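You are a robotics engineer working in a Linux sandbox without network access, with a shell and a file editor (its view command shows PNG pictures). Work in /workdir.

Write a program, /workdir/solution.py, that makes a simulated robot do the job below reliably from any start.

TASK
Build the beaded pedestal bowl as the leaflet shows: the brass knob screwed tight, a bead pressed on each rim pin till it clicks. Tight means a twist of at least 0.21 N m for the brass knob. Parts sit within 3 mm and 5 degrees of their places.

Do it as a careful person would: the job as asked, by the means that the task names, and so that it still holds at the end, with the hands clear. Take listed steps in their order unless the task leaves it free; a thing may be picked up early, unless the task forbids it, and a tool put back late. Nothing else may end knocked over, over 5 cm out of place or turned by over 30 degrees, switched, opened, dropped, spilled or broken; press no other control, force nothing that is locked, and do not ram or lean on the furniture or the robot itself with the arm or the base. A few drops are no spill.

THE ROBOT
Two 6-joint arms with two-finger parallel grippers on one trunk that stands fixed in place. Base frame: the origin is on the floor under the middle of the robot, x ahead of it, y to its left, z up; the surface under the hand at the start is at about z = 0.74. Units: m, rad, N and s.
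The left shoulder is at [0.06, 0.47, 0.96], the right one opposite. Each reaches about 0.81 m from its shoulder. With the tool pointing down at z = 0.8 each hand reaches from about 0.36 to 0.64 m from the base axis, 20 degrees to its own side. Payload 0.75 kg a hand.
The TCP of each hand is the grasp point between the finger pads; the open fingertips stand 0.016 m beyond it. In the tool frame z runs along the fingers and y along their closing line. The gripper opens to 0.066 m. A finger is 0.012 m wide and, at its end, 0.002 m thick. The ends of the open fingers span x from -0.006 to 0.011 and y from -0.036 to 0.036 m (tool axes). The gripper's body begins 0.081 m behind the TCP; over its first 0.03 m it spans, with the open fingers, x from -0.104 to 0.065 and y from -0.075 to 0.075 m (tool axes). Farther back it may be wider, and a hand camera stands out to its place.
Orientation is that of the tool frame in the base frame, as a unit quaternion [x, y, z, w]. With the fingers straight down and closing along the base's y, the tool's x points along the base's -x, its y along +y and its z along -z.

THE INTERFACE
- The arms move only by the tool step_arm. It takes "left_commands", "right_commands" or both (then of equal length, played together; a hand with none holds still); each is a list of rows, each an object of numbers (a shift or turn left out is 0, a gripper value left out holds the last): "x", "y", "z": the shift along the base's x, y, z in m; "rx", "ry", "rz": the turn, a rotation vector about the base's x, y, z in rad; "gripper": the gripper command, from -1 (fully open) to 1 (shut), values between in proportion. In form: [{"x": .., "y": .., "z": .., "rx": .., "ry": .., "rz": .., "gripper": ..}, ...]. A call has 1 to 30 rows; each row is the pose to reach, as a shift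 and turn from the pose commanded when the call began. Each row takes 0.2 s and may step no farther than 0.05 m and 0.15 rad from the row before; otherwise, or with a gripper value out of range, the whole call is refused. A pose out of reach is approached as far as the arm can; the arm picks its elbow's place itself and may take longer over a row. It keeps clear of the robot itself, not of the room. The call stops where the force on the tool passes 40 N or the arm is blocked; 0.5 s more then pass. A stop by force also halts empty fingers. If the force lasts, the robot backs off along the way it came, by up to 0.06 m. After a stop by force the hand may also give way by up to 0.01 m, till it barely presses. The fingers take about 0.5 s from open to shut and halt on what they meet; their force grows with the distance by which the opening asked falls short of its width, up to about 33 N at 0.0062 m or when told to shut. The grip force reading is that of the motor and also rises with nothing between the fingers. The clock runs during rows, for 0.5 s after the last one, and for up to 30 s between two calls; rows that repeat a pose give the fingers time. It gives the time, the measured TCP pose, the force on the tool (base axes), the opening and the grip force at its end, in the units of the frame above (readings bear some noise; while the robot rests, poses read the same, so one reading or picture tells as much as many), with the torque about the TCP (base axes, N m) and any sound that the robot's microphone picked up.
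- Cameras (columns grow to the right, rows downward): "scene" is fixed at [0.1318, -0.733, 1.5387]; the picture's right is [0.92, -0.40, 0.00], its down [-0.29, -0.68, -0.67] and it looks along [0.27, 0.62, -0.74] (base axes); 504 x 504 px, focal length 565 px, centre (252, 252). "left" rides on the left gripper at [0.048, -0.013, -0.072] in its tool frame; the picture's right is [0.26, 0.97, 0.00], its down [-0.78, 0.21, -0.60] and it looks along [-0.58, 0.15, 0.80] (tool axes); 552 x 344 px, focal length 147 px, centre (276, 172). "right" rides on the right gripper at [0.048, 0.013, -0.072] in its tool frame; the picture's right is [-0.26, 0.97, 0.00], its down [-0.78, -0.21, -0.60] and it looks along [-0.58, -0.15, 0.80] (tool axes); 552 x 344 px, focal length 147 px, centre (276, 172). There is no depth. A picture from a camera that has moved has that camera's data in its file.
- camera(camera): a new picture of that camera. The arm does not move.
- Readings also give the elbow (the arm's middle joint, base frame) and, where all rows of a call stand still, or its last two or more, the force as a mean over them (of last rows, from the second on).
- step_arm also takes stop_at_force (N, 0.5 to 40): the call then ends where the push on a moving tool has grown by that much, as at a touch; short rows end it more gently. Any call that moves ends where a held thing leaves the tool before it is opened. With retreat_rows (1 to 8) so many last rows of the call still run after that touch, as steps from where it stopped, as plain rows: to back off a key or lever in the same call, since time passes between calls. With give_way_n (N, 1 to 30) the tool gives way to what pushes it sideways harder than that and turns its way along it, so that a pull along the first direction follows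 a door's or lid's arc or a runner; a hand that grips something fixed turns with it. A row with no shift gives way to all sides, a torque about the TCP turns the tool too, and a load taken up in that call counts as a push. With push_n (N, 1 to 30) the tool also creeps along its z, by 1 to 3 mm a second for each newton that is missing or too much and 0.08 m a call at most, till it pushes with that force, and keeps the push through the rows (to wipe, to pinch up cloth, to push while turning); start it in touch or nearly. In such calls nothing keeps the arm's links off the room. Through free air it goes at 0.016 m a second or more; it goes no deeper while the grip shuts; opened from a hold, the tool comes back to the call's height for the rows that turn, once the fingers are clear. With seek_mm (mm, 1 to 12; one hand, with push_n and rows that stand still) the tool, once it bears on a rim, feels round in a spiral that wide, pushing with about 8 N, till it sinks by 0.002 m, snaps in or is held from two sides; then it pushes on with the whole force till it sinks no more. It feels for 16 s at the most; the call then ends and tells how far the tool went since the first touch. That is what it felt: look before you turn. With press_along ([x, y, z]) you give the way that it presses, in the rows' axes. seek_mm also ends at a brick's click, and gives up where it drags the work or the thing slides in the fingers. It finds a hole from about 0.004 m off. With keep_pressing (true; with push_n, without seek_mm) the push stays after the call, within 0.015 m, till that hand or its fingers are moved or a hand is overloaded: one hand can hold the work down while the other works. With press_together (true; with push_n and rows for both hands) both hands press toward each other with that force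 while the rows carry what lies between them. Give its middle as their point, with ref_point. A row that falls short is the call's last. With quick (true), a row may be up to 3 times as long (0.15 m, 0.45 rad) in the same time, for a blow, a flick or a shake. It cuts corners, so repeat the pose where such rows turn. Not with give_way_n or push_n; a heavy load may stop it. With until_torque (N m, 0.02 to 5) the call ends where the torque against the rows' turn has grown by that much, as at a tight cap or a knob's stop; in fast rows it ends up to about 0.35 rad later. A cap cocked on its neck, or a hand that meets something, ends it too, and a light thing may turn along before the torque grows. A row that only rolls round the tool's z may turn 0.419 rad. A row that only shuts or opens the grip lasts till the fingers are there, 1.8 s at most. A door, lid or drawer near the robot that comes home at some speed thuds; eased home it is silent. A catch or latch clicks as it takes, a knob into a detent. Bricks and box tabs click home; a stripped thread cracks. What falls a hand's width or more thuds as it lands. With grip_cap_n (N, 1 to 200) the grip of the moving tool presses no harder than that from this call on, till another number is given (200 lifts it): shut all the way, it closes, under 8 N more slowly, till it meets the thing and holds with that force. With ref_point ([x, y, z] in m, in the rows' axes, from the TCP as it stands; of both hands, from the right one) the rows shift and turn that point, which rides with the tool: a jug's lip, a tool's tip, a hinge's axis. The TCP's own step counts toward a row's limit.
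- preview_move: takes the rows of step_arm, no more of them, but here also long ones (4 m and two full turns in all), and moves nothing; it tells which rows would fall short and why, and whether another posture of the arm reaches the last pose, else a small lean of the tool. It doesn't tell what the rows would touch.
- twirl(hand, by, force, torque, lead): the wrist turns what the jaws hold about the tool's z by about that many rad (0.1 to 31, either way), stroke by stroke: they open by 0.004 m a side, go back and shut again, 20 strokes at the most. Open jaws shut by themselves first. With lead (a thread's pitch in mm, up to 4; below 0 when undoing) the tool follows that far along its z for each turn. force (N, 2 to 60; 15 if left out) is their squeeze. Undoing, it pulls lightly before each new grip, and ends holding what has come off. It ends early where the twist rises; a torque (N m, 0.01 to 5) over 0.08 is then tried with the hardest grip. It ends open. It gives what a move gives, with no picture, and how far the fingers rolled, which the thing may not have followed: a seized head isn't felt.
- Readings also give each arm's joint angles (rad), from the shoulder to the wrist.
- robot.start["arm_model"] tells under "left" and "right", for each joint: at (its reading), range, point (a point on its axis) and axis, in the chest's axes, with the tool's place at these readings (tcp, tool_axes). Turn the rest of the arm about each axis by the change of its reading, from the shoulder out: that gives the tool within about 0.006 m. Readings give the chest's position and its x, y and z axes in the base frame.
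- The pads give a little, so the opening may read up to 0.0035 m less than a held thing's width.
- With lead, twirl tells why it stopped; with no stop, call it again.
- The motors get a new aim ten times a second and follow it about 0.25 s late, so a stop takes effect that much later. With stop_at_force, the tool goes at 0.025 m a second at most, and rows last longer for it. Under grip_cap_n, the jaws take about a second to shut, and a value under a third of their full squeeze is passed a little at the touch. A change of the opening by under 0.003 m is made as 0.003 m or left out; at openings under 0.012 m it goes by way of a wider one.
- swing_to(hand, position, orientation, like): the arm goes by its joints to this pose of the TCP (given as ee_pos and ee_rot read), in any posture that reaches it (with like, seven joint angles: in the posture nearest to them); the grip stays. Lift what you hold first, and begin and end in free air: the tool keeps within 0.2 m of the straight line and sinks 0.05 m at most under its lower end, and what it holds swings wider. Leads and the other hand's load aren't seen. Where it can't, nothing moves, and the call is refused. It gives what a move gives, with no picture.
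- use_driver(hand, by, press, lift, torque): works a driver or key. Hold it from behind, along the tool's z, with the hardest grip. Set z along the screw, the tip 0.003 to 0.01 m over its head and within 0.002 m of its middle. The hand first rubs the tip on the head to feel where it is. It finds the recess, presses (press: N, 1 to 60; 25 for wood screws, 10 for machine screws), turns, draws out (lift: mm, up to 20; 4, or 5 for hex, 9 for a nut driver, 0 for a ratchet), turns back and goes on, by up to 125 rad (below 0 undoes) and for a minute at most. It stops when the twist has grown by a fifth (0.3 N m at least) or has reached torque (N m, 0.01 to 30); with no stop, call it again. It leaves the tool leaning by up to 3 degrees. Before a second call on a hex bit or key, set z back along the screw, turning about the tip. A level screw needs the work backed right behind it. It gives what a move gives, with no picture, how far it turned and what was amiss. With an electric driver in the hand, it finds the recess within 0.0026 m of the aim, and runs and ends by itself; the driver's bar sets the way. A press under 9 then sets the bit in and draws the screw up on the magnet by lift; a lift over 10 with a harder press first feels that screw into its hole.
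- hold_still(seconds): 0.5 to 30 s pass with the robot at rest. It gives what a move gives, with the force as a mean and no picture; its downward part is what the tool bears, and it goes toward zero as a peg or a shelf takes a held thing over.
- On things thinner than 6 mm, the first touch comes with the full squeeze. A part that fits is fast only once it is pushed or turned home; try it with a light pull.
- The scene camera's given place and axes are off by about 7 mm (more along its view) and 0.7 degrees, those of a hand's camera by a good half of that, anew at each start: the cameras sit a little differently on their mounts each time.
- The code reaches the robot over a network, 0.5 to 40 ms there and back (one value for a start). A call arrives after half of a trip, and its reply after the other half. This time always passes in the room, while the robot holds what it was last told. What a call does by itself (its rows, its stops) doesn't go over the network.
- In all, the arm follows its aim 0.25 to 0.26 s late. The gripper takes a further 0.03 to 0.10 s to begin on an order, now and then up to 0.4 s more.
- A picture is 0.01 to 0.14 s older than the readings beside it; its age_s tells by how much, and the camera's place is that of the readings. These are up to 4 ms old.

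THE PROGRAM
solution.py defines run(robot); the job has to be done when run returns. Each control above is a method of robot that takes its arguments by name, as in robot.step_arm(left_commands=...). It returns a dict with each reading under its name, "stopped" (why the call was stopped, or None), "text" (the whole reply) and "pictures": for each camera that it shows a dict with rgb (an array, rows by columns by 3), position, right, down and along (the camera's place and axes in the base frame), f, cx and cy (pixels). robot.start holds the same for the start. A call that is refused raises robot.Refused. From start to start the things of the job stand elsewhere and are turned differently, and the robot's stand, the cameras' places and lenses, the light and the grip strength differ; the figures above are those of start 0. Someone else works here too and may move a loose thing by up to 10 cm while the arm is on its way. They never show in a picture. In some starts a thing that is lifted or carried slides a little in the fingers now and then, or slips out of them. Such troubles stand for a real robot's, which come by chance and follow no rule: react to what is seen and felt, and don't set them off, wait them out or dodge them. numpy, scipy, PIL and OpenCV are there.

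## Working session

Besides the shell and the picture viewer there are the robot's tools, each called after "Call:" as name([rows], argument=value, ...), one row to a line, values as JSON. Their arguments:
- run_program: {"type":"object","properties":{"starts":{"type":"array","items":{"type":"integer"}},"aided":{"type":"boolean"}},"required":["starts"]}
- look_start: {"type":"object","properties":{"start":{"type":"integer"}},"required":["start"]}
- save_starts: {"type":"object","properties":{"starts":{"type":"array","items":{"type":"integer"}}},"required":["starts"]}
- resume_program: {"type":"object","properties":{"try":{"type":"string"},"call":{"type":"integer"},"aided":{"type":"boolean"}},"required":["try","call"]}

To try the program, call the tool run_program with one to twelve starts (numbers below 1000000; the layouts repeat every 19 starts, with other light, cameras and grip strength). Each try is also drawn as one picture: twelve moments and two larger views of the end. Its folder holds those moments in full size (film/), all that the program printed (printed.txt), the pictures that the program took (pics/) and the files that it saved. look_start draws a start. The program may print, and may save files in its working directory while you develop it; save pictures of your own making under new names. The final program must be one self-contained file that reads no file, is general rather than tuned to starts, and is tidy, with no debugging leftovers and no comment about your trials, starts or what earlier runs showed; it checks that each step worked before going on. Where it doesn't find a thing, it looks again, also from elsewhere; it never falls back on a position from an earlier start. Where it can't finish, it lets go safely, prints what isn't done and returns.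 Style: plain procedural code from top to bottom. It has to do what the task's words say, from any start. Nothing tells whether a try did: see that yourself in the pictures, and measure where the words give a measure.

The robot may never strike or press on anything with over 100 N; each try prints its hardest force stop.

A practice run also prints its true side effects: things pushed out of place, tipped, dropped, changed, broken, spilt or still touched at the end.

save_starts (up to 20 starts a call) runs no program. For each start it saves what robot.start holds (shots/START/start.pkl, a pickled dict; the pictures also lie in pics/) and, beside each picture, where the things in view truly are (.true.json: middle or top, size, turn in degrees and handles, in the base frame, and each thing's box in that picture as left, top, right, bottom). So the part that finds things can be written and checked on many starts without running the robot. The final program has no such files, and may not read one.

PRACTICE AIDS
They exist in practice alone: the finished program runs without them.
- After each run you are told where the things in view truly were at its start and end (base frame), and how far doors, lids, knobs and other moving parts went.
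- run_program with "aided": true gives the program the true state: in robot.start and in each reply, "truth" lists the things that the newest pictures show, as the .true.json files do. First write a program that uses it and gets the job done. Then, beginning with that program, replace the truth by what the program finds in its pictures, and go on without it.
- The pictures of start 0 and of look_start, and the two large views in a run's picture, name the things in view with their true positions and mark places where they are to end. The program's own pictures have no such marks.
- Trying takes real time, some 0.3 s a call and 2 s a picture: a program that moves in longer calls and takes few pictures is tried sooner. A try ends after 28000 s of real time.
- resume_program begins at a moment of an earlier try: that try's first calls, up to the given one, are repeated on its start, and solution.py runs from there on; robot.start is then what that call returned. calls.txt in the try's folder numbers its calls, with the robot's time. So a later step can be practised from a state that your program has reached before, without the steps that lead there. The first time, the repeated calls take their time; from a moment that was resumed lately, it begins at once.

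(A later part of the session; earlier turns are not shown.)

```bash
cd /workdir/dev; cat p4_find.py
```

```text
# ---------------------------------------------------------------- finding

def convincing(fit, least=0.6):
    return fit.outline > least and not np.fmax(fit.ring, fit.pins) < 0.5 and fit.count >= 10 and abs(fit.swell) < 0.7


def best_fit(fits):
    return max(fits, key=lambda fit: fit.count)


def yaw_of(R):
    return float(np.arctan2(R[1, 0], R[0, 0]))


def loose(part):
    return [t for t in S.things if t.part is part and not t.placed]


def forget(item):
    """A thing is not where it was thought to be; the search for it will begin there."""
    S.things = [t for t in S.things if t is not item]
    S.lost.append(item)


def take_stock(views):
    """Find the parts as they are laid out: standing on the mat, the beads in rows on their racks."""
    for part in (PLINTH, FOOT, COLLAR, DISH, KNOB, BEAD):
        lift, most = (RACK.height, 12) if part is BEAD else (0.0, 1)
        turns = np.arange(-2, 2) * np.pi / 24 if part is DISH else [0.0]
        spread = [0.004, 0.004, 0.002, 1e-4, 1e-4, 0.05 if part is DISH else 1e-4]
        fits = [best_fit(fit_part(views, part, p, turn(a * UP), spread) for a in turns)
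                for p, score in likely_places(views, part, (0.0, 0.0), MAT_HALF + 0.05, lift, most + 3) if score > 0.25]
        for fit in sorted(filter(convincing, fits), key=lambda fit: -fit.outline):
            if len(loose(part)) < most and all(length((fit.p - t.p)[:2]) > 0.8 * (part.radius + t.part.radius) for t in S.things):
                thing(part, at_height(fit.p, ground(fit.p) + lift), fit.R)
    pegs = [at_height(t.p, 0.0) for t in loose(BEAD)]
    for p in pegs if len(pegs) > 1 else []:
        along = sorted((other - p for other in pegs), key=length)[1]
        for share in (-0.4, -0.13, 0.13, 0.4):
            thing(RACK, p + share * along)


def confirm(item, view):
    """Is the thing where it is thought to be? A loose thing's place is brought up to date."""
    fit = fit_part([view], item.part, item.p, item.R, [0.003, 0.003, 0.0002, 1e-4, 1e-4, 0.02 if item.part is DISH else 1e-4])
    if item.placed or item.R[2, 2] < 0.9:
        fit.ring = np.nan
    there = convincing(fit, 0.55) and not (item.placed and length(fit.p - item.p) > 0.004)
    if there and not item.placed:
        item.p, item.R = at_height(fit.p, item.p[2]), fit.R
    return there


def views_round(p, distance):
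    """Pictures of a place from up to three sides, the fingers about so far from it."""
    taken = []
    for _ in range(3):
        choices = []
        for yaw in heading(p) + np.arange(-5, 6) * np.pi / 6:
            alike = max([np.cos(2 * (yaw - other)) for other in taken], default=0.0)
            for pitch, more in ((0.3, 0.0), (0.3, 0.06), (0.0, 0.06), (0.6, 0.06), (0.1, 0.13), (0.6, 0.13)):
                R = attitude(yaw, pitch)
                tcp = p - (distance + more) * R[:, 2]
                if room_at(np.linspace(p + 0.012 * UP, camera_on(tcp, R)[0], 25)[3:]).min() > 0:
                    choices.append((1.5 * max(alike + 0.5, 0.0) + 10 * more + abs(pitch - 0.3), tcp, R))
        pose = cheapest(choices, OPENING, least_room=0.012)
        if pose is None:
            return
        taken.append(lean_and_yaw(pose[1])[1])
        travel(*pose, OPENING)
        yield look(learn=True)


def fit_any_way(views, part, p):
    """Fit a part near a place on the ground, whichever way it lies there."""
    fits = []
    for lean in np.radians(part.tilts):
        sides = np.arange(-2, 2) * np.pi / 24 if part is DISH else np.arange(12 if np.sin(lean) > 0.1 else 1) * np.pi / 6
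        for R in (turn(side * UP) @ turn([0, lean, 0]) for side in sides):
            start = at_height(p - part.hold * R[:, 2], p[2] - (part.bulk if part is DISH else part.skin).dot(R[2]).min())
            fits.append(fit_part(views, part, start, R, [0.004, 0.004, 0.004, 0.1, 0.1, 0.2], reaches=(7, 5, 3, 2, 2)))
    return best_fit(fits)


def is_free(part, p):
    """Could the part stand here without being inside a known thing?"""
    return room_at(p[None] + min(part.hold, 0.012) * UP)[0] > (0.4 * part.radius if part.radius > 0.03 else 0.004)


def places_round(part, spot):
    """Where the part may be, the likeliest first, by pictures of a spot on the ground or in the dish."""
    if spot[2] > 0:
        views, half, lifts = list(views_round(spot, 0.06)), 0.04, [spot[2]]
    else:
        cover = [(DISH, S.dish.p, S.dish.R)] if S.dish else []
        views, half, lifts = [without(view, cover) for view in views_round(spot, 0.14)], 0.16, [0.0, RACK.height][:1 + (part is BEAD)]
    places = [found for lift in lifts for found in likely_places(views, part, spot[:2], (half, half), lift, 25)]
    return [p for p, score in sorted(places, key=lambda found: -found[1]) if score > 0.2 and is_free(part, p)]


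def search(part):
    """Look for a part round the place where it was lost, then in the dish, then all over the table within reach."""
    near = next((at_height(t.p, 0.0) for t in reversed(S.lost) if t.part is part), np.zeros(3))
    spots = sorted(lattice((-0.1, 0.15), (-0.46, 0.26), (0.0, 0.0), 0.25)[::2], key=lambda spot: length(spot - near))
    bowls = [t.p + DISH_FLOOR * UP for t in S.things if t.part is DISH and part is not FOOT and part is not PLINTH]
    tried = []
    for spot in [near] + bowls + spots:
        for p in [p for p in places_round(part, spot) if all(length(p - other) > 0.01 for other in tried)][:2]:
            tried.append(p)
            views = list(views_round(p + part.hold * UP, 0.03 + part.radius))
            fit = fit_any_way(views, part, p) if views else None
            if fit and convincing(fit) and is_free(part, fit.p + part.hold * (fit.R[:, 2] - UP)):
                return thing(part, fit.p, fit.R)
    raise Trouble('the %s was not found' % part.name)


def find(part):
    """A loose part of this kind, the one farthest from the plinth."""
    return max(loose(part), key=lambda t: length(t.p - S.plinth.p)) if loose(part) else search(part)


def see_held(view):
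    """Measure how the part sits in the hand; it may have slid or tipped."""
    part, (p, R) = S.carried.part, held()
    if part is DISH:
        tips = [turn(S.R @ [x, y, 0.0]) for x in (0.0, -0.07, 0.07, -0.14, 0.14) for y in (0.0, -0.05, 0.05)]
        fit = best_fit(fit_part([view], part, S.p + T @ (p - S.p), T @ R, [0.003] * 3 + [0.05] * 3) for T in tips)
    else:
        lean = [0.01 if part is KNOB else 0.04] * 2 + [1e-4]
        fit = fit_part([view], part, p, R, [0.0015, 0.0005, 0.0012] + lean, S.R)
        if length(fit.p - p) > 0.0008 or not convincing(fit, 0.8):
            tips = [turn(a * S.R[:, 1]) for a in ((0.0, -0.3, 0.3) if part is BEAD else (0.0,))]
            fits = [fit_part([view], part, p + part.hold * (R - T @ R)[:, 2] - down * UP, T @ R, [0.002, 0.0005, 0.003] + lean, S.R)
                    for down in (0.0, 0.003, 0.006, 0.01) for T in tips]
            fit = max([fit] + fits, key=lambda fit: fit.count - 15 * abs(fit.swell - 0.08))
    if fit.outline > 0.5 and fit.count >= 15 and abs(fit.swell) < 0.7:
        S.held = S.R.T @ (fit.p - S.p), S.R.T @ fit.R


def marker():
    """The part by which the bowl's place is measured."""
    return S.dish or S.plinth


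def shift_stack(p, R):
    marker().p, marker().R = p, R
    for t in S.things:
        if t.placed:
            t.p = at_height(p, t.p[2])
    for k, bead in S.beads.items():
        bead.p = pin_points(S.dish.p, S.dish.R, BEAD_SEAT)[k]


def past_load(view):
    """The view without what the hand holds and what stands on the marker."""
    p, R = view.tool
    load = [(S.carried.part, p + R @ S.held[0], R @ S.held[1])] if S.carried else []
    return without(view, load + [(t.part, t.p, t.R) for t in S.things if t.placed and t.part is not BEAD and t.p[2] > marker().p[2]])


def see_stack(view):
    """Measure where the bowl stands. False where the view does not show it there."""
    part, p, R, view = marker().part, marker().p, marker().R, past_load(view)
    if part is DISH:
        fits = (fit_part([view], part, p, turn(np.radians(a) * UP) @ R, [0.003, 0.003, 0.0005, 0.003, 0.003, 0.03], beads=S.beads)
                for a in (0, 3, -3, 6, -6, 9, -9, 12, -12))
        fit = next((fit for fit in fits if fit.pins > 0.6 and not fit.outline < 0.5 and fit.count >= 30), None)
    else:
        fit = fit_part([view], part, p, R, [0.003, 0.003, 0.0001, 1e-4, 1e-4, 1e-4])
        fit = fit if fit.outline > 0.6 and fit.count >= 20 else None
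    if fit and (part is DISH or length(fit.p - p) > 0.001):
        shift_stack(at_height(fit.p, part.seat), turn(yaw_of(fit.R) * UP))
    return fit is not None


def vantages(R):
    """Places over the table from which the camera sees the bowl past the fingers and their load, the best first."""
    rim, out = marker().p + marker().part.skin @ marker().R.T, []
    for x, y in np.mgrid[-0.16:0.17:0.04, -0.16:0.17:0.04].reshape(2, -1).T:
        p = at_height(marker().p + [x, y, 0.0], safe_height())
        view = past_load(prepare(view_from(p, R, S.lens.rgb)))
        seen = sample(view.clear, project(view, rim)[None]).mean()
        effort = strain(p, R) if seen > 0.2 else 1.0
        if effort < 0.9:
            out.append((effort - 2 * seen + 4 * np.hypot(x, y) + length(p - S.p), p))
    return [p for _, p in sorted(out, key=lambda choice: choice[0])]


def check_stack(R):
    """Make sure of the bowl's place before a part is brought to it; if it has been moved, find it in the same pictures."""
    views = []
    for attempt in range(6):
        side = turn((0.0, 0.0, 0.0, 0.6, -0.6, 1.2)[attempt] * UP) @ R
        for p in vantages(side)[attempt % 3 * 2:][:1]:
            travel(p, side)
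            view = look(learn=S.carried.part is BEAD)
            see_held(view)
            views.append(past_load(view))
            if see_stack(view):
                return
            p0, R0 = marker().p, marker().R
            for place, _ in likely_places(views[-3:], marker().part, p0[:2], (0.12, 0.12), p0[2], 2):
                shift_stack(place, R0)
                if see_stack(view):
                    return
            shift_stack(p0, R0)
    raise Trouble('the bowl is not where it was')
```

```bash
cd /workdir/dev; cat p5_job.py
```

```text
# ---------------------------------------------------------------- handling

STROKE, THREAD = 2.4, 0.001                     # the wrist's roll to either side, the thread's pitch
SNUG, TIGHT, AMPLE = 0.14, 0.275, 0.31          # torques: that ends a stroke, that will do, that ends the tightening
KNOB_PROUD, BEAD_PROUD = 0.005, 0.007           # a loose knob stands so far over its seat, a loose bead's top over its pin
FINGER_END, DISH_WALL = np.array([0.003, 0.0, 0.016]), 0.535


def grip(item, R):
    """Pick a thing up; it is looked at again just before the jaws shut. False where it is not there or not caught."""
    part = item.part
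    travel(grip_pose(item, R) - 0.04 * R[:, 2], R, opening_for(part))
    if not confirm(item, look(learn=True)):
        return False
    move((grip_pose(item, R), R), step=0.012)
    if not confirm(item, look()):
        return False
    settle(grip_pose(item, R), within=0.0007)
    set_jaws(0.0)
    if abs(S.width - part.width) > 0.003:
        set_jaws(opening_for(part))
        return False
    p, axes = S.R.T @ (item.p - S.p), S.R.T @ item.R
    if part is DISH:   # its wall settles along the fingers
        slant = least_turn(axes[:, 2], -UP)
        tip = turn(slant * (1 - DISH_WALL / length(slant)))
        p, axes = tip @ p, tip @ axes
    else:              # the jaws centre it
        p[1] = -part.hold * axes[1, 2]
    S.carried, S.held = item, (p, axes)
    move((S.p + (1.6 if part is DISH else 1.0) * LIFT * UP, R), step=0.012)
    see_held(look())
    return True


def let_go():
    item, S.carried = S.carried, None
    item.p, item.R = held()
    set_jaws(opening_for(item.part))


def set_aside():
    """Put the load down on a free spot. How it comes to lie has to be seen afresh."""
    item, pose = S.carried, plan_rest()
    if pose is None:
        raise Trouble('there is no free spot for the ' + item.part.name)
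    travel(pose[0] + LIFT * UP, pose[1])
    look()
    move((pose[0] + 0.006 * UP, pose[1]), step=0.006)
    move((pose[0] - 0.001 * UP, pose[1]), step=0.002, free=False)
    let_go()
    forget(item)


def fetch(part):
    """Pick up a part of this kind. One that has tumbled or lies in a tight place is first moved to a free spot."""
    for _ in range(10):
        item = find(part)
        R = plan_grip(item, working_grips(item))
        ready = R is not None
        R = R if ready else plan_grip(item, turning_grips(item))
        if R is None:
            raise Trouble('there is no way to grip the ' + part.name)
        if not grip(item, R):
            forget(item)
        elif ready:
            return item
        else:
            set_aside()
    raise Trouble('the %s could not be picked up' % part.name)


def fell_into_place(item, seat):
    """After a slip: is the part on its rod or pin?"""
    if length((item.p - seat)[:2]) > 0.02:
        return False
    item.p, item.R, item.placed = seat, turn(yaw_of(item.R) * UP), True
    return any(confirm(item, view) for view in views_round(centre(item), 0.04 + item.part.radius))


def bring(part, put_on, seat):
    """Fetch a part and put it on; seat() gives its place. After a miss or a slip, begin with it anew."""
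    for _ in range(4):
        try:
            item = fetch(part)
            if put_on(item):
                break
            set_aside()
        except Dropped:
            item, S.carried = S.carried, None
            item.p, item.R = held()
            print('The %s slipped out of the fingers.' % part.name)
            note(S.robot.hold_still(seconds=3))
            if fell_into_place(item, seat()):
                break
            forget(item)
    else:
        raise Trouble('the %s would not go on' % part.name)
    item.p, item.R, item.placed = seat(), turn(yaw_of(item.R) * UP), True
    return item


def thread_on(tip, height, depth):
    """From just above, lower the held part's hole (at that height of its axis) over a tip. True where it went on."""
    hole = S.held[0] + height * S.held[1][:, 2]
    settle(tip, hole, 0.0004, slack=1.0)
    for _ in range(2):
        sink(fine_step(hole, tip - depth * UP)[1])
        if (S.p + S.R @ hole)[2] < tip[2] - 0.55 * depth:
            return True
    return False


def lower_onto(tip, R, height, depth):
    """Bring the held part's hole down over the rod or a pin; tip() gives its end. After a miss, try round about."""
    for attempt in range(6):
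        aside = 0.0012 * (attempt > 1) * np.array([np.cos(2.4 * attempt), np.sin(2.4 * attempt), 0.0])
        if attempt % 3 == 0:
            check_stack(R)
            travel(*tool_for(tip() + 0.018 * UP, R))
        see_held(look())
        move(tool_for(tip() + 0.005 * UP, R, height), step=0.005)
        view = look()
        see_held(view)
        if S.dish:
            see_stack(view)
        if thread_on(tip() + aside, height, depth):
            return True
        move(tool_for(tip() + 0.018 * UP, R, height), free=False)
    return False


def on_axis(z):
    return at_height(S.plinth.p, z)


def slide_down_rod(item):
    """Slide the held part down the rod, turned as the plinth is, and let go once it is seen on its seat."""
    part = item.part
    R = tool_for(S.p, turn(-wrap(12 * yaw_of(held()[1])) / 12 * UP) @ S.R)[1]
    if not lower_onto(lambda: on_axis(ROD_TOP), R, part.hole, 0.007):
        return False
    for press in (0.002, 0.005, 0.008):
        p, R = tool_for(on_axis(part.seat), R)
        if S.p[2] > p[2] + 0.008:
            move((p + 0.006 * UP, R), step=0.005, free=False)
        move((p - press * UP, R), step=0.002, free=False)
        see_held(look())
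        if held()[0][2] < part.seat + 0.003:
            let_go()
            return True
    move((S.p + (ROD_TOP - part.seat + 0.01) * UP, R), step=0.008, free=False)
    return False


def stack(part):
    item = bring(part, slide_down_rod, lambda: on_axis(part.seat))
    if part is DISH:
        S.dish = item


def bearing_down(turns):
    """Aims that turn the gripped knob about the rod and bear down on it, so that the plinth stays put."""
    yaw, q, lead, aims = lean_and_yaw(S.R)[1], S.q, lead_for(-7 * UP), []
    for by in turns:
        R = attitude(yaw - by)
        q = joints_for(true_tool, at_height(S.plinth.p - R @ KNOB.pad, S.p[2]), R, q)
        aims.append(q + S.sag + lead)
    return aims


def stroke():
    """Turn the knob as far as the wrist goes. True where it came snug on the way."""
    by = STROKE - S.q[5]
    aims = bearing_down(np.linspace(0.0, by, int(by / 0.12) + 2))
    play(aims[:1])
    play(aims[1:], until_torque=SNUG)
    return 'torque' in (S.reply['stopped'] or '')


def tighten(felt):
    """Turn on in small steps, each felt at rest. Gives the torque that the knob has borne twice so far."""
    play(bearing_down([0.0]))
    for _ in range(14):
        play([S.aim + [0.0, 0.0, 0.0, 0.0, 0.0, 0.04]])
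        felt.append(S.reply['right_wrist_torque'][2])
        if sorted(felt)[-2] > AMPLE:
            break
    return np.mean(sorted(felt)[-2:])


def grip_knob_anew(item, R):
    """Let go, turn the wrist back and grip again, clear of the dish's floor."""
    for _ in range(3):
        set_jaws(opening_for(KNOB))
        play([joints_for(true_tool, S.p + 0.006 * UP, S.R, S.q) + S.sag])
        play([np.r_[S.aim[:5], -STROKE]])
        settle(grip_pose(item, R) + 0.001 * UP, slack=0.001)
        set_jaws(0.0)
        if abs(S.width - KNOB.width) < 0.003:
            return
    raise Trouble('the knob is not between the fingers')


def screw_down():
    """Run the knob down its thread in strokes, then tighten it till it withstands the twist."""
    R = attitude(heading(S.plinth.p) + STROKE)
    item = bring(KNOB, lambda _: lower_onto(lambda: on_axis(ROD_TOP), R, 0.0, 0.007), lambda: on_axis(KNOB.seat + KNOB_PROUD))
    if not S.carried:
        travel(grip_pose(item, R) + 0.01 * UP, R, opening_for(KNOB))
        look(learn=True)
        grip_knob_anew(item, R)
    S.carried, felt, torques = None, [0.0], []
    for _ in range(16):
        start, snug = S.q[5], stroke()
        item.p = on_axis(max(item.p[2] - THREAD * (S.q[5] - start) / (2 * np.pi), KNOB.seat))
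        grip_knob_anew(item, R)
        if snug:
            torques.append(tighten(felt))
            if torques[-1] > (TIGHT if len(torques) < 4 else 0.24):
                set_jaws(opening_for(KNOB))
                return
    set_jaws(opening_for(KNOB))
    raise Trouble('the knob did not come tight')


def pin_at(k, z=PIN_TOP):
    return pin_points(S.dish.p, S.dish.R, z)[k]


def plan_pin(k):
    """The best attitude for setting the held bead on a pin."""
    best, least, upright = None, np.inf, tool_for(pin_at(k), S.R)[1]
    for a in np.arange(24) * np.pi / 12:
        R = turn(a * UP) @ upright
        p = pin_at(k, PIN_FOOT) - R @ S.held[0]
        room = clearance([(p, R), (p + 0.015 * UP, R)], opening_for(BEAD), [S.carried, S.dish])
        cost = max(strain(p, R), strain(p + 0.045 * UP, R)) + 100 * max(0.008 - room, 0.0) + 0.1 * abs(wrap(a))
        if cost < least:
            best, least = R, cost
    return best


def set_on_pin(k):
    on = lower_onto(lambda: pin_at(k), plan_pin(k), 0.0, 0.011)
    if on:
        let_go()
    return on


def plan_press(top):
    """The attitude for pressing on a bead: the fingers' ends level, the camera on the side of the dish."""
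    choices = [(attitude(heading(top) - hand * np.pi / 2, 0.0, hand * lean), lean) for hand in (1, -1) for lean in (0.0, 0.12, 0.25, 0.35)]
    return min(choices, key=lambda c: strain(top + 0.035 * UP - c[0] @ FINGER_END, c[0]) + 1.5 * c[1] + c[0][:, 0] @ (top - S.dish.p))[0]


def press_bead(k):
    """Press on the bead with the shut fingers, harder and harder till it clicks. A lean inward keeps the bowl from tipping."""
    R, clicks = plan_press(pin_at(k) + BEAD_PROUD * UP), S.clicks
    travel(pin_at(k) + (BEAD_PROUD + 0.012) * UP - R @ FINGER_END, R, 0.0)
    see_stack(look(learn=True))
    top, inward = pin_at(k) + BEAD_PROUD * UP, at_height(S.dish.p - pin_at(k), 0.0) / PIN_RING
    settle(top, FINGER_END, 0.0008, slack=1.0)
    sink(fine_step(FINGER_END, top - 0.002 * UP)[1])
    for force in range(5, 38, 4):
        end = S.p + S.R @ FINGER_END
        if S.clicks > clicks or S.reply['stopped'] or end[2] < top[2] - 0.0055:
            break
        q = joints_for(true_tool, at_height(top, end[2]) - S.R @ FINGER_END, S.R, S.q)
        play([q + S.sag + lead_for(force * (0.1 * inward - UP))] * 2)
    move((S.p + 0.02 * UP, S.R), free=False)


def fit_bead(k):
    """Set a bead on a pin and press it till it clicks. Without a click, see whether it is there and try again."""
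    clicks = S.clicks
    for _ in range(4):
        if k not in S.beads:
            S.beads[k] = bring(BEAD, lambda _: set_on_pin(k), lambda: pin_at(k, BEAD_SEAT))
        if S.clicks == clicks:
            press_bead(k)
        if S.clicks > clicks:
            return
        if not any(confirm(S.beads[k], view) for view in views_round(centre(S.beads[k]), 0.05)):
            forget(S.beads.pop(k))
    raise Trouble('the bead did not click')


def withdraw():
    """Put down what the hand holds and take it clear of the work."""
    try:
        if S.carried:
            set_aside()
    except (Dropped, Trouble):
        let_go()
    travel(np.array([-0.05, -0.2, 0.25]), attitude(0.0), OPENING)


def run(robot):
    quarters_first = (0, 3, 6, 9, 1, 2, 4, 5, 7, 8, 10, 11)
    undone = ['foot', 'collar', 'dish', 'knob'] + ['bead %d' % (k + 1) for k in quarters_first]
    begin(robot)
    try:
        park_left_arm()
        find_mat()
        take_stock(survey())
        S.plinth, *_ = [(loose(part) or [search(part)])[0] for part in (PLINTH, DISH, FOOT)]
        S.plinth.placed = True
        checkpoint('stock')
        for part in (FOOT, COLLAR, DISH):
            stack(part)
            undone.remove(part.name)
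        checkpoint('dish')
        screw_down()
        undone.remove('knob')
        checkpoint('knob')
        for k in quarters_first[:NBEADS]:
            try:
                fit_bead(k)
                undone.remove('bead %d' % (k + 1))
            except Trouble as trouble:
                print('Pin %d: %s.' % (k + 1, trouble))
                withdraw()
            checkpoint('bead%d' % k)
    except (Trouble, robot.Refused) as trouble:
        print('Stopped: %s.' % trouble)
    withdraw()
    print('Not done: ' + ', '.join(undone) if undone else 'Done.')
```

```bash
cd /workdir/dev; cat wrap.py inject.py plan.txt build.sh sum.py tl.py rp.py lv.py t2.py
```

```text
# ---- development wrapper (not part of the final program) ----
import pickle as _pickle, time as _time, traceback as _tb
_inner_run = run
_out = open('trace.txt', 'w', buffering=1); _print = print
def print(*a, **k):
    _print(*a, file=_out)
    if str(a[0]).startswith(('Traceback', 'wall', 'Not done', 'Done', 'Stopped', 'Pin ', 'The ')): _print(str(a[0])[-300:])
class _Spy:
    def __init__(self, robot):
        self._r = robot; self.Refused = robot.Refused; self.start = robot.start
        self.log = [dict(call='start', args={}, reply=self._plain(robot.start))]
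    def _plain(self, r):
        d = {k: v for k, v in r.items() if k != 'pictures'}
        d['pictures'] = {c: dict(p) for c, p in r.get('pictures', {}).items()}
        return d
    def __getattr__(self, name):
        f = getattr(self._r, name)
        def call(**kw):
            try:
                r = f(**kw)
            except self._r.Refused as e:
                self.log.append(dict(call=name, args=kw, refused=str(e))); raise
            self.log.append(dict(call=name, args=kw, reply=self._plain(r)))
            return r
        return call
NBEADS = 12
def run(robot):
    global SPY
    t0 = _time.time()
    SPY = _Spy(robot)
    try:
        _inner_run(SPY)
    except Exception:
        print(_tb.format_exc())
    finally:
        _pickle.dump(SPY.log, open('log.pkl', 'wb')); print('wall %.0f cpu %.0f' % (_time.time() - t0, _time.process_time()))

def checkpoint(name):
    _pickle.dump({k: v for k, v in vars(S).items() if k != 'robot'}, open('state_%s.pkl' % name, 'wb'))
    print('CHECKPOINT', name, 'call', len(SPY.log) - 1 + getattr(S, 'calls0', 0))
def restore(robot, run, name, calls0):
    vars(S).update(_pickle.load(open('/workdir/runs/%s/state_%s.pkl' % (run, name), 'rb')))
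    S.robot = robot; S.calls0 = calls0; S.exact = getattr(S, 'exact', True)
    for t in getattr(S, 'things', []): t.part = globals()[t.part.name.upper()]
    np.set_printoptions(suppress=True, linewidth=200, precision=2)
def say(tag, p=None, R=None):
    r = S.reply
    print(tag, 'p', np.round(S.p * 1000, 1), '' if p is None else 'miss ' + str(np.round(gap(S.p, S.R, p, R) * 1000, 1)), 'w %.1f' % (S.width * 1000), 'F', r['right_force'], 'bend', np.round(S.bend * 1000, 1), r['stopped'] or '', r.get('sound', ''), '#%d' % (len(SPY.log) - 1))
def tell(tag, f):
    print(tag, 'p', np.round(f.p * 1000, 1), 'rot', np.round(np.degrees(turn_of(f.R)), 1), 'swell %.2f out %.2f ring %.2f pins %.2f n %d' % (f.swell, f.outline, f.ring, f.pins, f.count), 'doubt', np.round(f.doubt[:6] * 1000, 1))

np.set_printoptions(suppress=True, linewidth=200, precision=2)
def _n(): return '#%d' % (len(SPY.log) - 1)
def _trace(name, show):
    if name not in globals(): return
    f = globals()[name]
    def g(*a, **k):
        r = f(*a, **k)
        print(name, show(r, *a, **k), _n())
        return r
    globals()[name] = g
_fit = fit_part; _last = [None]
def fit_part(*a, **k):
    _last[0] = _fit(*a, **k); return _last[0]
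def _lf():
    f = _last[0]; return 'p %s tilt %s sw %.2f out %.2f ring %.2f pins %.2f n %d' % (np.round(f.p * 1000, 1), np.round(np.degrees(f.R[:2, 2]), 1), f.swell, f.outline, f.ring, f.pins, f.count)
def _arm(): return 'tcp %s w %.1f F %s %s' % (np.round(S.p * 1000, 1), S.width * 1000, S.reply['right_force'], 'STOP' if S.reply['stopped'] else '')
_trace('confirm', lambda r, item, *a, **k: '%s %s %s' % (item.part.name, r, _lf()))
_trace('see_held', lambda r, *a, **k: 'True held %s tilt %s' % (np.round(S.held[0] * 1000, 1), np.round(np.degrees(held()[1][:2, 2]), 1)) + ' last ' + _lf()[_lf().index('sw'):])
_trace('plan_grip', lambda r, item, *a, **k: '%s %s' % (item.part.name, None if r is None else 'lean %s yaw %.0f' % (np.round(np.degrees(lean_and_yaw(r)[0][:2])), np.degrees(lean_and_yaw(r)[1]))))
_trace('settle', lambda r, t, point=np.zeros(3), *a, **k: 'miss %s step %s %s' % (np.round((S.p + S.R @ point - t) * 1000, 1), np.round(fine_step(point, t)[FINE] * 1000, 1), _arm()))
_trace('thread_on', lambda r, tip, h, *a: '%s hole %s %s' % (r, np.round((held()[0] + h * held()[1][:, 2] - tip) * 1000, 1), _arm()))
_trace('take_stock', lambda r, *a: ' '.join('%s%s' % (t.part.name, np.round(t.p * 1000).astype(int)) for t in S.things if t.part is not RACK))
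_trace('search', lambda r, part: '%s centre %s axis %s' % (part.name, np.round(centre(r) * 1000, 1), r.R[:, 2]))
_trace('places_round', lambda r, part, spot: '%s %s -> %s' % (part.name, np.round(spot * 1000), [np.round(p * 1000).astype(int).tolist() for p in r[:5]]))
_trace('fit_any_way', lambda f, views, part, p: '%d views centre %s axis %s sw %.2f out %.2f ring %.2f pins %.2f n %d' % (len(views), np.round((f.p + part.hold * f.R[:, 2]) * 1000, 1), f.R[:, 2], f.swell, f.outline, f.ring, f.pins, f.count))
_trace('plan_rest', lambda r: None if r is None else 'tcp %s lean %s tilt %.0f' % (np.round(r[0] * 1000), np.round(np.degrees(lean_and_yaw(r[1])[0][:2])), np.degrees(tilt(S.carried.part, (r[1] @ S.held[1])[2, 2]))))
_trace('fell_into_place', lambda r, item, seat: '%s %s' % (r, np.round(item.p * 1000)))
_trace('slide_down_rod', lambda r, item: '%s %s off %s' % (r, item.part.name, np.round((item.p - on_axis(item.part.seat)) * 1000, 1)))
_trace('let_go', lambda r, *a, **k: _arm())
_trace('tighten', lambda r, felt: '%.2f %s %s' % (r, felt[-14:], _arm()))
_trace('stroke', lambda r, *a, **k: '%s q6 %.2f T %s %s' % (r, S.q[5], S.reply['right_wrist_torque'], _arm()))
_trace('see_stack', lambda r, *a, **k: '%s yaw %.1f %s' % (r, np.degrees(turn_of(_last[0].R)[2]), _lf()))
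_trace('press_bead', lambda r, k: 'pin %d t %.0f' % (k, S.reply['time']))
_trace('plan_pin', lambda r, k: 'pin %d lean %s yaw %.0f' % (k, np.round(np.degrees(lean_and_yaw(r)[0][:2])), np.degrees(lean_and_yaw(r)[1])))
_note = note
def note(reply):
    _note(reply)
    if reply.get('stopped') or 'heard' in reply: print('   !!', reply.get('stopped'), reply.get('heard'), _arm(), _n())
def truth(tag='', names=('plinth', 'dish', 'knob')):
    r = S.robot.camera(camera='scene')
    print('   ', tag, ' | '.join('%s %s y%s t%s' % (t['name'].split()[-1], np.round(np.array(t['centre']) * 1000).astype(int), t['yaw'], t['tilt']) for t in r.get('truth', []) if t['name'].split()[-1] in names))

# ---- development: injected troubles ----
import os as _os
_START = int(_os.getcwd().split('start')[-1]); _rng = np.random.default_rng(_START)
PLAN = eval(open('/workdir/dev/plan.txt').read()).get(_START, {})
NBEADS = PLAN.get('n', 1)
_drops = list(PLAN.get('drops', []))     # (part name, which call after the grip, share of the rows)
_count = [0]
_getattr = _Spy.__getattr__
def _spy_getattr(self, name):
    f = _getattr(self, name)
    if name != 'step_arm': return f
    def call(**kw):
        if not S.carried: _count[0] = 0
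        elif _drops and _drops[0][0] == S.carried.part.name and S.width > 0.003:
            _count[0] += 1
            if _count[0] > _drops[0][1]:
                rows = kw['right_commands']; k = max(1, int(_drops.pop(0)[2] * len(rows)))
                rows = [dict(r) for r in rows[:k + 1]]; rows[-1]['gripper'] = jaws(S.carried.part.width + 0.008)
                if len(rows) > 2: rows[-2]['gripper'] = rows[-1]['gripper']
                f(right_commands=rows); r = dict(f(right_commands=[dict(gripper=1.0)])); r['stopped'] = 'injected slip'
                print('INJ drop', S.carried.part.name, 'tcp base', r['right_ee_pos']); _count[0] = 0
                return r
        return f(**kw)
    return call
_Spy.__getattr__ = _spy_getattr
_find, _search = find, search
_searched = [0]
def find(part):
    if part is BEAD and not PLAN.get('late') and sum(t.part is BEAD for t in S.things) < 12 and _searched[0] < 6:
        _searched[0] += 1
        return search(part)
    return _find(part)
_checkpoint = checkpoint
def checkpoint(name):
    _checkpoint(name)
    if name == 'stock':
        for pname, to in PLAN.get('moves', []):
            part = globals()[pname.upper()]; item = fetch(part); old = S.things.index(item) if False else None
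            was = [t for t in _stock if t[0] is item][0]
            R = S.R; p = tool_for(np.array(to), R)
            travel(p[0] + 0.02 * UP, p[1]); look(); move((p[0] - 0.001 * UP, p[1]), step=0.003, free=False); let_go()
            travel(at_height(S.p, 0.2), S.R); item.p, item.R = was[1], was[2]
            print('INJ moved', pname, to)
_take = take_stock
def take_stock(views):
    global _stock
    _take(views); _stock = [(t, t.p, t.R) for t in S.things]
{1: dict(n=1, drops=[('knob',1,0.9),('bead',2,0.8)]),
 2: dict(n=1, moves=[('knob',(-0.035,0.02,0.0))], drops=[('bead',1,0.5)]),
 9: dict(n=1, drops=[('foot',1,0.9),('collar',2,0.3),('dish',1,0.7),('knob',3,0.5)]),
 5: dict(n=2, drops=[('knob',2,0.3),('bead',1,0.9)]),
}
#!/bin/bash
# build.sh [-i] [extra files]: dev build with wrapper (-i: with injected troubles)
cd /workdir; I=""; if [ "$1" = "-i" ]; then I=dev/inject.py; shift; fi
cat dev/p[1-9]_*.py "$@" dev/wrap.py $I > solution.py; python -m py_compile solution.py
import sys,re,glob,numpy as np
def nums(s): return np.array([float(x) for x in s.split()])
for f in sorted(glob.glob('/workdir/runs/%s_*/trace.txt'%sys.argv[1])):
    print('==',f.split('/')[-2]); part='';H=[];T=[];out=[]
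    def flush():
        if H:
            h=np.array(H); d=np.abs(h-h[0]).max(0)
            if len(sys.argv)>2 or d.max()>0.8 or len(T)>1 or not ok: out.append('%s d%s %s%s'%(part,np.round(d,1),' '.join(T),'' if ok else ' SEEFAIL'))
    ok=True
    for l in open(f):
        if l.startswith('plan_grip'): flush(); part=l.split()[1]; H=[];T=[];ok=True
        if l.startswith('see_held'):
            H.append(nums(re.search(r'held \[(.*?)\]',l).group(1))); ok&=l.split()[1]=='True'
        if l.startswith('thread_on'): T.append(l.split()[1][0]+re.sub(r'\s+',' ',re.search(r'hole (\[.*?\])',l).group(1)))
        if l.startswith(('search','places_round','fit_any','plan_rest','fell_','The ','Pin ','Stopped','Traceback','Not done','<run','INJ','    NOW','slide_down_rod False')) or l.startswith('confirm') and 'False' in l or '!!' in l and 'torque grew' not in l and 'None snap' not in l: flush(); H=[]; out.append(l.strip()[:230])
    flush()
    txt=open(f).read()
    print('\n'.join('  '+o for o in out)); print('  snaps',[float(x) for x in re.findall(r'None snap.*, ([-\d.]+)\]',txt)],'withstands',re.findall(r'tighten ([\d.]+)',txt),re.findall(r'wall \d+',txt))
import sys; from view import *
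L=load(sys.argv[1]); a,b=int(sys.argv[2]),int(sys.argv[3])
np.set_printoptions(suppress=True,linewidth=220,precision=3)
for i in range(a,min(b+1,len(L))):
    e=L[i]; r=e.get('reply',{})
    rows=e['args'].get('right_commands')
    d='' if not rows else 'n=%d last=%s'%(len(rows),np.array([rows[-1].get(k,0) for k in 'x y z rx ry rz gripper'.split()]))
    print(i,e['call'],d,{k:v for k,v in e['args'].items() if k not in('right_commands','camera','position','orientation','like')},'t',r.get('time'),r.get('right_ee_pos'),r.get('right_joint angles'),'w',r.get('right_gripper_width'),'F',r.get('right_force'),r.get('stopped') or '',r.get('heard',''),e.get('refused',''))
"""Offline replay: rebuild calibrated views from a log."""
import sys, glob; sys.path.insert(0,'/workdir/dev')
from view import load, sheet, pickle, topview
for _f in sorted(glob.glob('/workdir/dev/p[1-9]_*.py')): exec(compile(open(_f).read(),_f,'exec'))
np.set_printoptions(linewidth=200,suppress=True,precision=2)
def views_of(run, learn=lambda i,n,w: n<13 or w>0.05):
    L=load(run)
    class Fake:
        start=L[0]['reply']
        def camera(self,camera): return self.cur
    F=Fake(); begin(F); out={}
    for i,e in enumerate(L[1:],1):
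        if 'reply' not in e: continue
        if e['call']!='camera':
            if 'right_ee_pos' in e['reply']: note(e['reply'])
        elif e['args']['camera']=='right':
            F.cur=e['reply']
            if not S.fixes:
                pic=F.cur['pictures']['right']; fix=grid_pose(pic,*camera_on(S.p,S.R),(0.008,0.08)); sh=np.arange(-6,7)
                if fix is None: continue
                v=cell_votes(pic,fix.c,fix.R,sh); a,b=np.unravel_index(v.argmax(),v.shape); fix.c[:2]+=PITCH*sh[[a,b]]
                S.fixes.append((S.q,fix,np.diag(1/np.array([0.001]*3+[0.003]*3)**2))); calibrate()
            out[i]=look(learn(i,len(out),S.width))
    return out
def draw(view,items,size=400,gain=1.3,full=False):
    """items: (part,p,R)"""
    pts=[]
    for part,p,R in items:
        pts.append(outline(view,part,p,R)[0])
        if part is DISH: pts+= [pin_points(p,R,z) for z in (PIN_FOOT,PIN_TOP)]
    uv=project(view,np.concatenate(pts)) if pts else np.zeros((0,2))
    if full: s=size/552; o=np.zeros(2); sz=(size,int(344*s))
    else:
        w=np.clip(uv,0,[552,344]); lo,hi=w.min(0),w.max(0); s=size/max((hi-lo).max()*1.3,20); o=(lo+hi)/2-size/2/s; sz=(size,size)
    M=np.array([[s,0,-s*(o[0]-.5)-.5],[0,s,-s*(o[1]-.5)-.5]])
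    im=(255*(view.rgb/255.)**(1/gain)).astype(np.uint8); im=cv2.warpAffine(im,M,sz,flags=cv2.INTER_CUBIC)
    m=cv2.warpAffine(view.clear,M,sz)>0.5; e=m^(cv2.erode(m.astype(np.uint8),np.ones((3,3),np.uint8))>0); im[e]=(255,0,255)
    for u in (uv-o)*s:
        if abs(u).max()<5000: cv2.circle(im,(int(u[0]),int(u[1])),1,(255,0,0),-1)
    return im
TRUE=dict(plinth=(.05,0,0),foot=(-.085,.125,0),collar=(-.1,.03,0),knob=(-.1,-.05,0),dish=(.05,.255,0))
import sys; from view import *
def pics(run,cam=None,lo=0,hi=10**9):
    L=load(run); return [(i,p) for i,e in enumerate(L) if e['call']=='camera' and lo<=i<=hi for c,p in e['reply']['pictures'].items() if cam in (None,c)]
def lab(i,im):
    im=im.copy(); cv2.putText(im,str(i),(4,16),0,0.6,(255,0,0),2); return im
if __name__=='__main__':
    run=sys.argv[1]; want=[int(a) for a in sys.argv[2].split(',')]; P=pics(run)
    sel=[min(P,key=lambda x:abs(x[0]-w)) for w in want]
    g=float(sys.argv[4]) if len(sys.argv)>4 else 1.3
    def prep(p):
        im=p['rgb']
        if im.shape[0]==504: im=cv2.resize(im[80:394],(552,344))
        return (255*(im/255.)**(1/g)).astype(np.uint8)
    sheet([lab(i,prep(p)) for i,p in sel],int(sys.argv[3]) if len(sys.argv)>3 else 3,'a.png')
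from rp import *
import time
for run,parts in (('032_start1',(BEAD,KNOB)),('032_start9',(BEAD,KNOB)),('032_start2',(BEAD,KNOB))):
    V=views_of(run,learn=lambda i,n,w: n<13); ks=sorted(V)
    S.things=[]; take_stock([V[k] for k in ks[1:12]]); print(run,[(n,sum(t.part.name==n for t in S.things)) for n in 'plinth foot collar dish knob bead rack'.split()])
    for part in parts:
      for vs in ((ks[-11],ks[-10],ks[-8]),(ks[-8],ks[-7],ks[-1])):
        t=time.time(); L=likely_places([V[k] for k in vs],part,(0,-0.2) if vs[0]==ks[-11] else (-.05,0),(0.2,0.2),0.0,25)
        print(part.name,'%.1fs'%(time.time()-t),[(np.round(p[:2]*1000).astype(int).tolist(),round(float(s),2)) for p,s in L if s>.15 and (is_free(part,p) or part is KNOB)][:7])
```

```bash
cd /workdir/dev; grep -n "" ../runs/033_start9/trace.txt | tail -60 | cut -c1-260
```

```text
126:places_round knob [ 150. -220.    0.] -> [] #366
127:places_round knob [ 25. 260.   0.] -> [[-57, 376, -6]] #376
128:fit_any_way 3 views centre [-59.4 371.8   5.2] axis [-0.04 -0.05 -1.  ] sw 0.30 out 0.41 ring 0.00 pins nan n 73 #386
129:places_round knob [-100. -220.    0.] -> [[-218, -281, -6], [7, -275, 0], [-65, -161, 0]] #399
130:fit_any_way 3 views centre [-213.4 -280.3    9.4] axis [ 0.97 -0.18  0.15] sw 0.37 out 0.52 ring nan pins nan n 73 #413
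131:   !! stopped in row 10 (right hand): the force on the tool passed its limit at 54 N (the readings are from after the stop); the commanded pose is now the measured one None tcp [  -7.5 -190.3   25.4] w 59.0 F [3.0, 2.2, -1.1] STOP #416
132:   !! stopped in row 3 (right hand): the force on the tool passed its limit at 42 N (the readings are from after the stop); the commanded pose is now the measured one None tcp [ 186.2 -165.9   28.1] w 56.5 F [15.5, 4.8, -0.6] STOP #419
133:fit_any_way 3 views centre [  10.5 -274.5    9.1] axis [-0.05 -0.07 -1.  ] sw 0.28 out 0.41 ring 0.14 pins nan n 74 #425
134:   !! stopped in row 8 (right hand): the force on the tool passed its limit at 40 N (the readings are from after the stop); the commanded pose is now the measured one None tcp [-157.8 -127.    64.5] w 66.0 F [-0.7, -0.5, 1.6] STOP #432
135:   !! stopped in row 2 (right hand): the force on the tool passed its limit at 46 N (the readings are from after the stop); the commanded pose is now the measured one None tcp [-157.8 -125.9   64.3] w 66.0 F [3.6, 2.6, 0.4] STOP #434
136:   !! stopped in row 3 (right hand): the force on the tool passed its limit at 46 N (the readings are from after the stop); the commanded pose is now the measured one None tcp [-157.9 -125.8   63.6] w 66.0 F [-0.2, 0.1, 3.3] STOP #435
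137:   !! stopped in row 3 (right hand): the force on the tool passed its limit at 56 N (the readings are from after the stop); the commanded pose is now the measured one None tcp [-154.8 -123.    64. ] w 66.0 F [5.7, 1.5, 3.0] STOP #437
138:places_round knob [150. 260.   0.] -> [[17, 355, 0], [26, 391, -6], [29, 406, -6]] #438
139:   !! stopped in row 3 (right hand): the force on the tool passed its limit at 50 N (the readings are from after the stop); the commanded pose is now the measured one None tcp [-155.2 -121.4   62.8] w 66.0 F [-0.2, 0.8, 2.0] STOP #439
140:   !! stopped in row 3 (right hand): the force on the tool passed its limit at 43 N (the readings are from after the stop); the commanded pose is now the measured one None tcp [-155.5 -119.9   61.7] w 66.0 F [2.2, 0.5, 2.7] STOP #440
141:   !! stopped in row 3 (right hand): the force on the tool passed its limit at 45 N (the readings are from after the stop); the commanded pose is now the measured one None tcp [-143.5 -110.6   60.7] w 66.0 F [2.3, 1.0, 4.6] STOP #442
142:   !! stopped in row 3 (right hand): the force on the tool passed its limit at 44 N (the readings are from after the stop); the commanded pose is now the measured one None tcp [-143.9 -106.5   57.4] w 66.0 F [0.2, 1.2, 3.0] STOP #444
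143:   !! stopped in row 3 (right hand): the force on the tool passed its limit at 49 N (the readings are from after the stop); the commanded pose is now the measured one None tcp [-142.9 -103.5   55. ] w 66.0 F [2.9, -1.3, 5.5] STOP #445
144:   !! stopped in row 3 (right hand): the force on the tool passed its limit at 40 N (the readings are from after the stop); the commanded pose is now the measured one None tcp [-130.7  -96.3   52.7] w 66.0 F [8.6, 3.9, 1.0] STOP #447
145:   !! stopped in row 3 (right hand): the force on the tool passed its limit at 44 N (the readings are from after the stop); the commanded pose is now the measured one None tcp [-128.1  -98.    50.7] w 66.0 F [4.8, 0.7, 1.9] STOP #449
146:   !! stopped in row 3 (right hand): the force on the tool passed its limit at 44 N (the readings are from after the stop); the commanded pose is now the measured one None tcp [-124.3  -99.1   48.7] w 66.0 F [-1.1, -0.6, 3.4] STOP #450
147:   !! stopped in row 4 (right hand): the force on the tool passed its limit at 40 N (the readings are from after the stop); the commanded pose is now the measured one None tcp [-76.6 -74.8  42.8] w 66.0 F [9.6, 4.8, 1.6] STOP #452
148:fit_any_way 3 views centre [ 17. 355.  11.] axis [0. 0. 1.] sw 0.00 out nan ring nan pins nan n 0 #453
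149:   !! stopped in row 3 (right hand): the force on the tool passed its limit at 43 N (the readings are from after the stop); the commanded pose is now the measured one None tcp [-71.8 -76.1  38.6] w 65.1 F [8.1, 3.8, 1.2] STOP #454
150:   !! stopped in row 3 (right hand): the force on the tool passed its limit at 40 N (the readings are from after the stop); the commanded pose is now the measured one None tcp [-65.9 -77.1  36.6] w 65.0 F [-2.0, -0.2, 4.5] STOP #455
151:   !! stopped in row 3 (right hand): the force on the tool passed its limit at 63 N (the readings are from after the stop); the commanded pose is now the measured one None tcp [-22.  -46.5  40.6] w 66.0 F [-9.2, -3.9, 4.8] STOP #460
152:   !! stopped in row 5 (right hand): the force on the tool passed its limit at 49 N (the readings are from after the stop); the commanded pose is now the measured one None tcp [ 81.7 -25.8  52.3] w 66.0 F [-3.0, -0.8, 3.1] STOP #468
153:fit_any_way 3 views centre [ 14.4 385.1   8.7] axis [ 0.73 -0.68 -0.01] sw 0.95 out 0.35 ring nan pins nan n 45 #469
154:Stopped: row 1 steps farther than a row can; nothing moved.
155:Traceback (most recent call last):
156:  File "solution.py", line 1490, in run
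157:    _inner_run(SPY)
158:    ~~~~~~~~~~^^^^^
159:  File "solution.py", line 1455, in run
160:    withdraw()
161:    ~~~~~~~~^^
162:  File "solution.py", line 1424, in withdraw
163:    travel(np.array([-0.05, -0.2, 0.25]), attitude(0.0), OPENING)
164:    ~~~~~~^^^^^^^^^^^^^^^^^^^^^^^^^^^^^^^^^^^^^^^^^^^^^^^^^^^^^^^
165:  File "solution.py", line 844, in travel
166:    move(*[backed(S.p, S.R, height) for height in np.linspace(S.p[2], z, 1 + int((z - S.p[2]) / 0.055 + 1))[1:]])
167:    ~~~~^^^^^^^^^^^^^^^^^^^^^^^^^^^^^^^^^^^^^^^^^^^^^^^^^^^^^^^^^^^^^^^^^^^^^^^^^^^^^^^^^^^^^^^^^^^^^^^^^^^^^^^^^
168:  File "solution.py", line 365, in move
169:    play(aims, gripper, **options)
170:    ~~~~^^^^^^^^^^^^^^^^^^^^^^^^^^
171:  File "solution.py", line 327, in play
172:    note(S.robot.step_arm(right_commands=rows, **options))
173:         ~~~~~~~~~~~~~~~~^^^^^^^^^^^^^^^^^^^^^^^^^^^^^^^^
174:  File "solution.py", line 1574, in call
175:    return f(**kw)
176:  File "solution.py", line 1478, in call
177:    r = f(**kw)
180:           ~~~~~~~~~~~~^^
183:Refused: row 1 steps farther than a row can; nothing moved
184:
185:wall 865 cpu 84
```

```bash
cd /workdir/dev; cat view.py; for s in 1 2 5; do echo == $s; grep -n "" ../runs/033_start$s/trace.txt | grep -A14 "INJ" | cut -c1-240 | head -30; done
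```

```text
import pickle, sys, numpy as np, cv2
def load(run): return pickle.load(open(f'/workdir/runs/{run}/log.pkl','rb'))
def sheet(ims, cols, out, scale=1.0):
    ims=[cv2.resize(i,None,fx=scale,fy=scale,interpolation=cv2.INTER_CUBIC) if scale!=1 else i for i in ims]
    h=max(i.shape[0] for i in ims); w=max(i.shape[1] for i in ims)
    rows=(len(ims)+cols-1)//cols
    W=np.zeros((rows*h,cols*w,3),np.uint8)
    for k,i in enumerate(ims): W[(k//cols)*h:(k//cols)*h+i.shape[0],(k%cols)*w:(k%cols)*w+i.shape[1]]=i
    cv2.imwrite('/workdir/pics/'+out,W[:,:,::-1])
def cam_of(p):
    return np.array(p['position'],float), np.array([p['right'],p['down'],p['along']],float)
def topview(p, z=0.746, x=(0.22,0.62), y=(-0.55,0.25), res=0.001, pose=None):
    c,R=cam_of(p) if pose is None else pose
    X,Y=np.meshgrid(np.arange(x[1],x[0],-res),np.arange(y[1],y[0],-res),indexing='ij')
    Q=(np.stack([X,Y,np.full_like(X,z)],-1)-c)@R.T
    d=np.maximum(Q[...,2],1e-6)
    u=p['cx']+p['f']*Q[...,0]/d-0.5; v=p['cy']+p['f']*Q[...,1]/d-0.5
    return cv2.remap(p['rgb'],np.clip(u,-10,2000).astype(np.float32),np.clip(v,-10,2000).astype(np.float32),cv2.INTER_CUBIC)
== 1
51:INJ drop knob tcp base [0.3088, -0.1966, 0.9613]
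52:   !! injected slip None tcp [-101.3  -46.9  216.8] w 0.0 F [2.5, 3.4, -1.9] STOP #110
53:The knob slipped out of the fingers.
54:fell_into_place False [-99. -47. 196.] #111
55:places_round knob [-99. -47.   0.] -> [[-100, -48, 0], [8, -183, 0], [-64, -180, 0], [-217, -36, -6]] #121
56:fit_any_way 3 views centre [-98.6 -47.1   4.5] axis [-0.01 -0.02 -1.  ] sw -0.39 out 0.99 ring 0.10 pins nan n 218 #130
57:fit_any_way 3 views centre [   6.9 -185.1    4.9] axis [ 0.08  0.09 -0.99] sw 0.46 out 0.45 ring 0.31 pins nan n 112 #139
58:places_round knob [ 50.   0. 100.] -> [] #146
59:places_round knob [-100.   20.    0.] -> [[-98, -47, 0], [-221, -77, -6], [-218, 97, -6]] #154
60:fit_any_way 3 views centre [-217.1  -83.2   11.4] axis [-0.09 -0.09  0.99] sw 0.64 out 0.19 ring nan pins nan n 40 #164
61:fit_any_way 3 views centre [-218.   97.    5.] axis [0. 0. 1.] sw -0.00 out 0.00 ring nan pins nan n 0 #175
62:places_round knob [25. 20.  0.] -> [[-99, -47, 0]] #187
63:places_round knob [-100. -220.    0.] -> [[7, -278, 0], [-221, -263, -6], [-224, -155, -6], [4, -218, 0], [-227, -200, -6]] #197
64:fit_any_way 3 views centre [   7.9 -278.1   11.7] axis [-0.    0.18 -0.98] sw -0.54 out 0.38 ring 0.12 pins nan n 55 #209
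65:   !! stopped in row 20 (right hand): the arm was blocked (upper arm on something outside); the commanded pose is now the measured one None tcp [-229.5 -242.2  214.8] w 66.0 F [10.3, -0.6, -0.8] STOP #218
== 2
9:INJ moved knob (-0.035, 0.02, 0.0)
10:plan_grip foot lean [-0.  0.] yaw 59 #42
11:confirm foot True p [-84.8 125.2  -0. ] tilt [0. 0.] sw -0.24 out 1.00 ring 1.00 pins nan n 86 #44
12:confirm foot True p [-84.9 125.1  -0.1] tilt [ 0. -0.] sw -0.33 out 1.00 ring 1.00 pins nan n 84 #46
13:settle miss [ 0.3 -0.2 -0.6] step [-1.1  2.1  0.7] tcp [-83.5 126.5  55.4] w 61.0 F [1.3, 1.8, 2.1]  #46
14:see_held True held [ 1.6 -0.1 55.5] tilt [0.2 0.6] last sw 0.04 out 1.00 ring 0.81 pins nan n 76 #49
15:see_held True held [ 1.5 -0.1 55.6] tilt [-0.2  0.5] last sw 0.04 out 1.00 ring 0.94 pins nan n 78 #52
16:see_stack True yaw 0.0 p [50.   0.5 -0. ] tilt [-0. -0.] sw -0.17 out 0.81 ring nan pins nan n 56 #52
17:see_held True held [ 1.4 -0.1 55.8] tilt [ 0.3 -0.1] last sw 0.09 out 1.00 ring 0.94 pins nan n 78 #54
18:see_held True held [ 1.4 -0.1 55.9] tilt [ 0.2 -0.1] last sw 0.14 out 1.00 ring 0.94 pins nan n 78 #56
19:settle miss [0.5 0.4 3.3] step [ 6.5 -0.  -0.2] tcp [ 51.1   1.6 121.3] w 45.4 F [-1.3, -0.7, -0.5]  #59
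20:thread_on True hole [ 0.2  0.  -4.2] tcp [ 50.9   1.3 113.7] w 45.4 F [-4.6, -3.5, 0.4]  #60
21:see_held True held [ 1.5 -0.1 55.9] tilt [0.2 0.3] last sw 0.08 out 0.97 ring 0.62 pins nan n 71 #63
22:let_go tcp [51.3  0.8 72.4] w 61.3 F [1.1, 1.1, 3.0]  #64
23:slide_down_rod True foot off [ 0.2  0.3 -0.9] #64
== 5
51:INJ drop knob tcp base [0.3795, -0.1881, 0.9606]
52:   !! injected slip None tcp [-25.1 -42.2 214.4] w 0.0 F [-6.2, -5.2, -1.9] STOP #123
53:The knob slipped out of the fingers.
54:fell_into_place False [-25. -42. 193.] #124
55:places_round knob [-25. -42.   0.] -> [[-71, -43, 0], [100, 62, 0], [73, -172, 0]] #133
56:fit_any_way 3 views centre [-68.  -40.9   6.8] axis [ 0.88  0.31 -0.36] sw -0.49 out 0.94 ring 0.46 pins nan n 221 #142
57:places_round knob [ 50.   0. 100.] -> [] #149
58:places_round knob [25. 20.  0.] -> [[-72, -41, 0], [87, -122, 0], [-51, -140, 0], [15, -128, 0]] #157
59:fit_any_way 3 views centre [  86.3 -126.5   12.3] axis [-0.01 -0.07 -1.  ] sw 0.61 out 0.44 ring 0.12 pins nan n 102 #165
60:fit_any_way 3 views centre [ -49.2 -139.8    7.8] axis [ 0.99 -0.11  0.13] sw 0.19 out 0.59 ring 0.31 pins nan n 87 #176
61:places_round knob [-100.   20.    0.] -> [[-71, -44, 0], [-56, -140, 0], [10, -128, 0], [-119, -140, 0], [-53, -125, 0]] #185
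62:fit_any_way 3 views centre [  12.9 -128.1   10.1] axis [ 0.08  0.03 -1.  ] sw 0.03 out 0.52 ring 0.10 pins nan n 116 #195
63:fit_any_way 3 views centre [-122.8 -139.2   19.6] axis [ 0.74 -0.65  0.19] sw -0.30 out 0.47 ring 0.31 pins nan n 85 #204
64:places_round knob [150.  20.   0.] -> [[311, 160, -6], [296, 148, -6], [8, 79, 0]] #213
65:places_round knob [  25. -220.    0.] -> [[6, -209, 0], [6, -155, 0], [18, -374, -6], [-114, -146, 0], [-45, -374, -6]] #222
```

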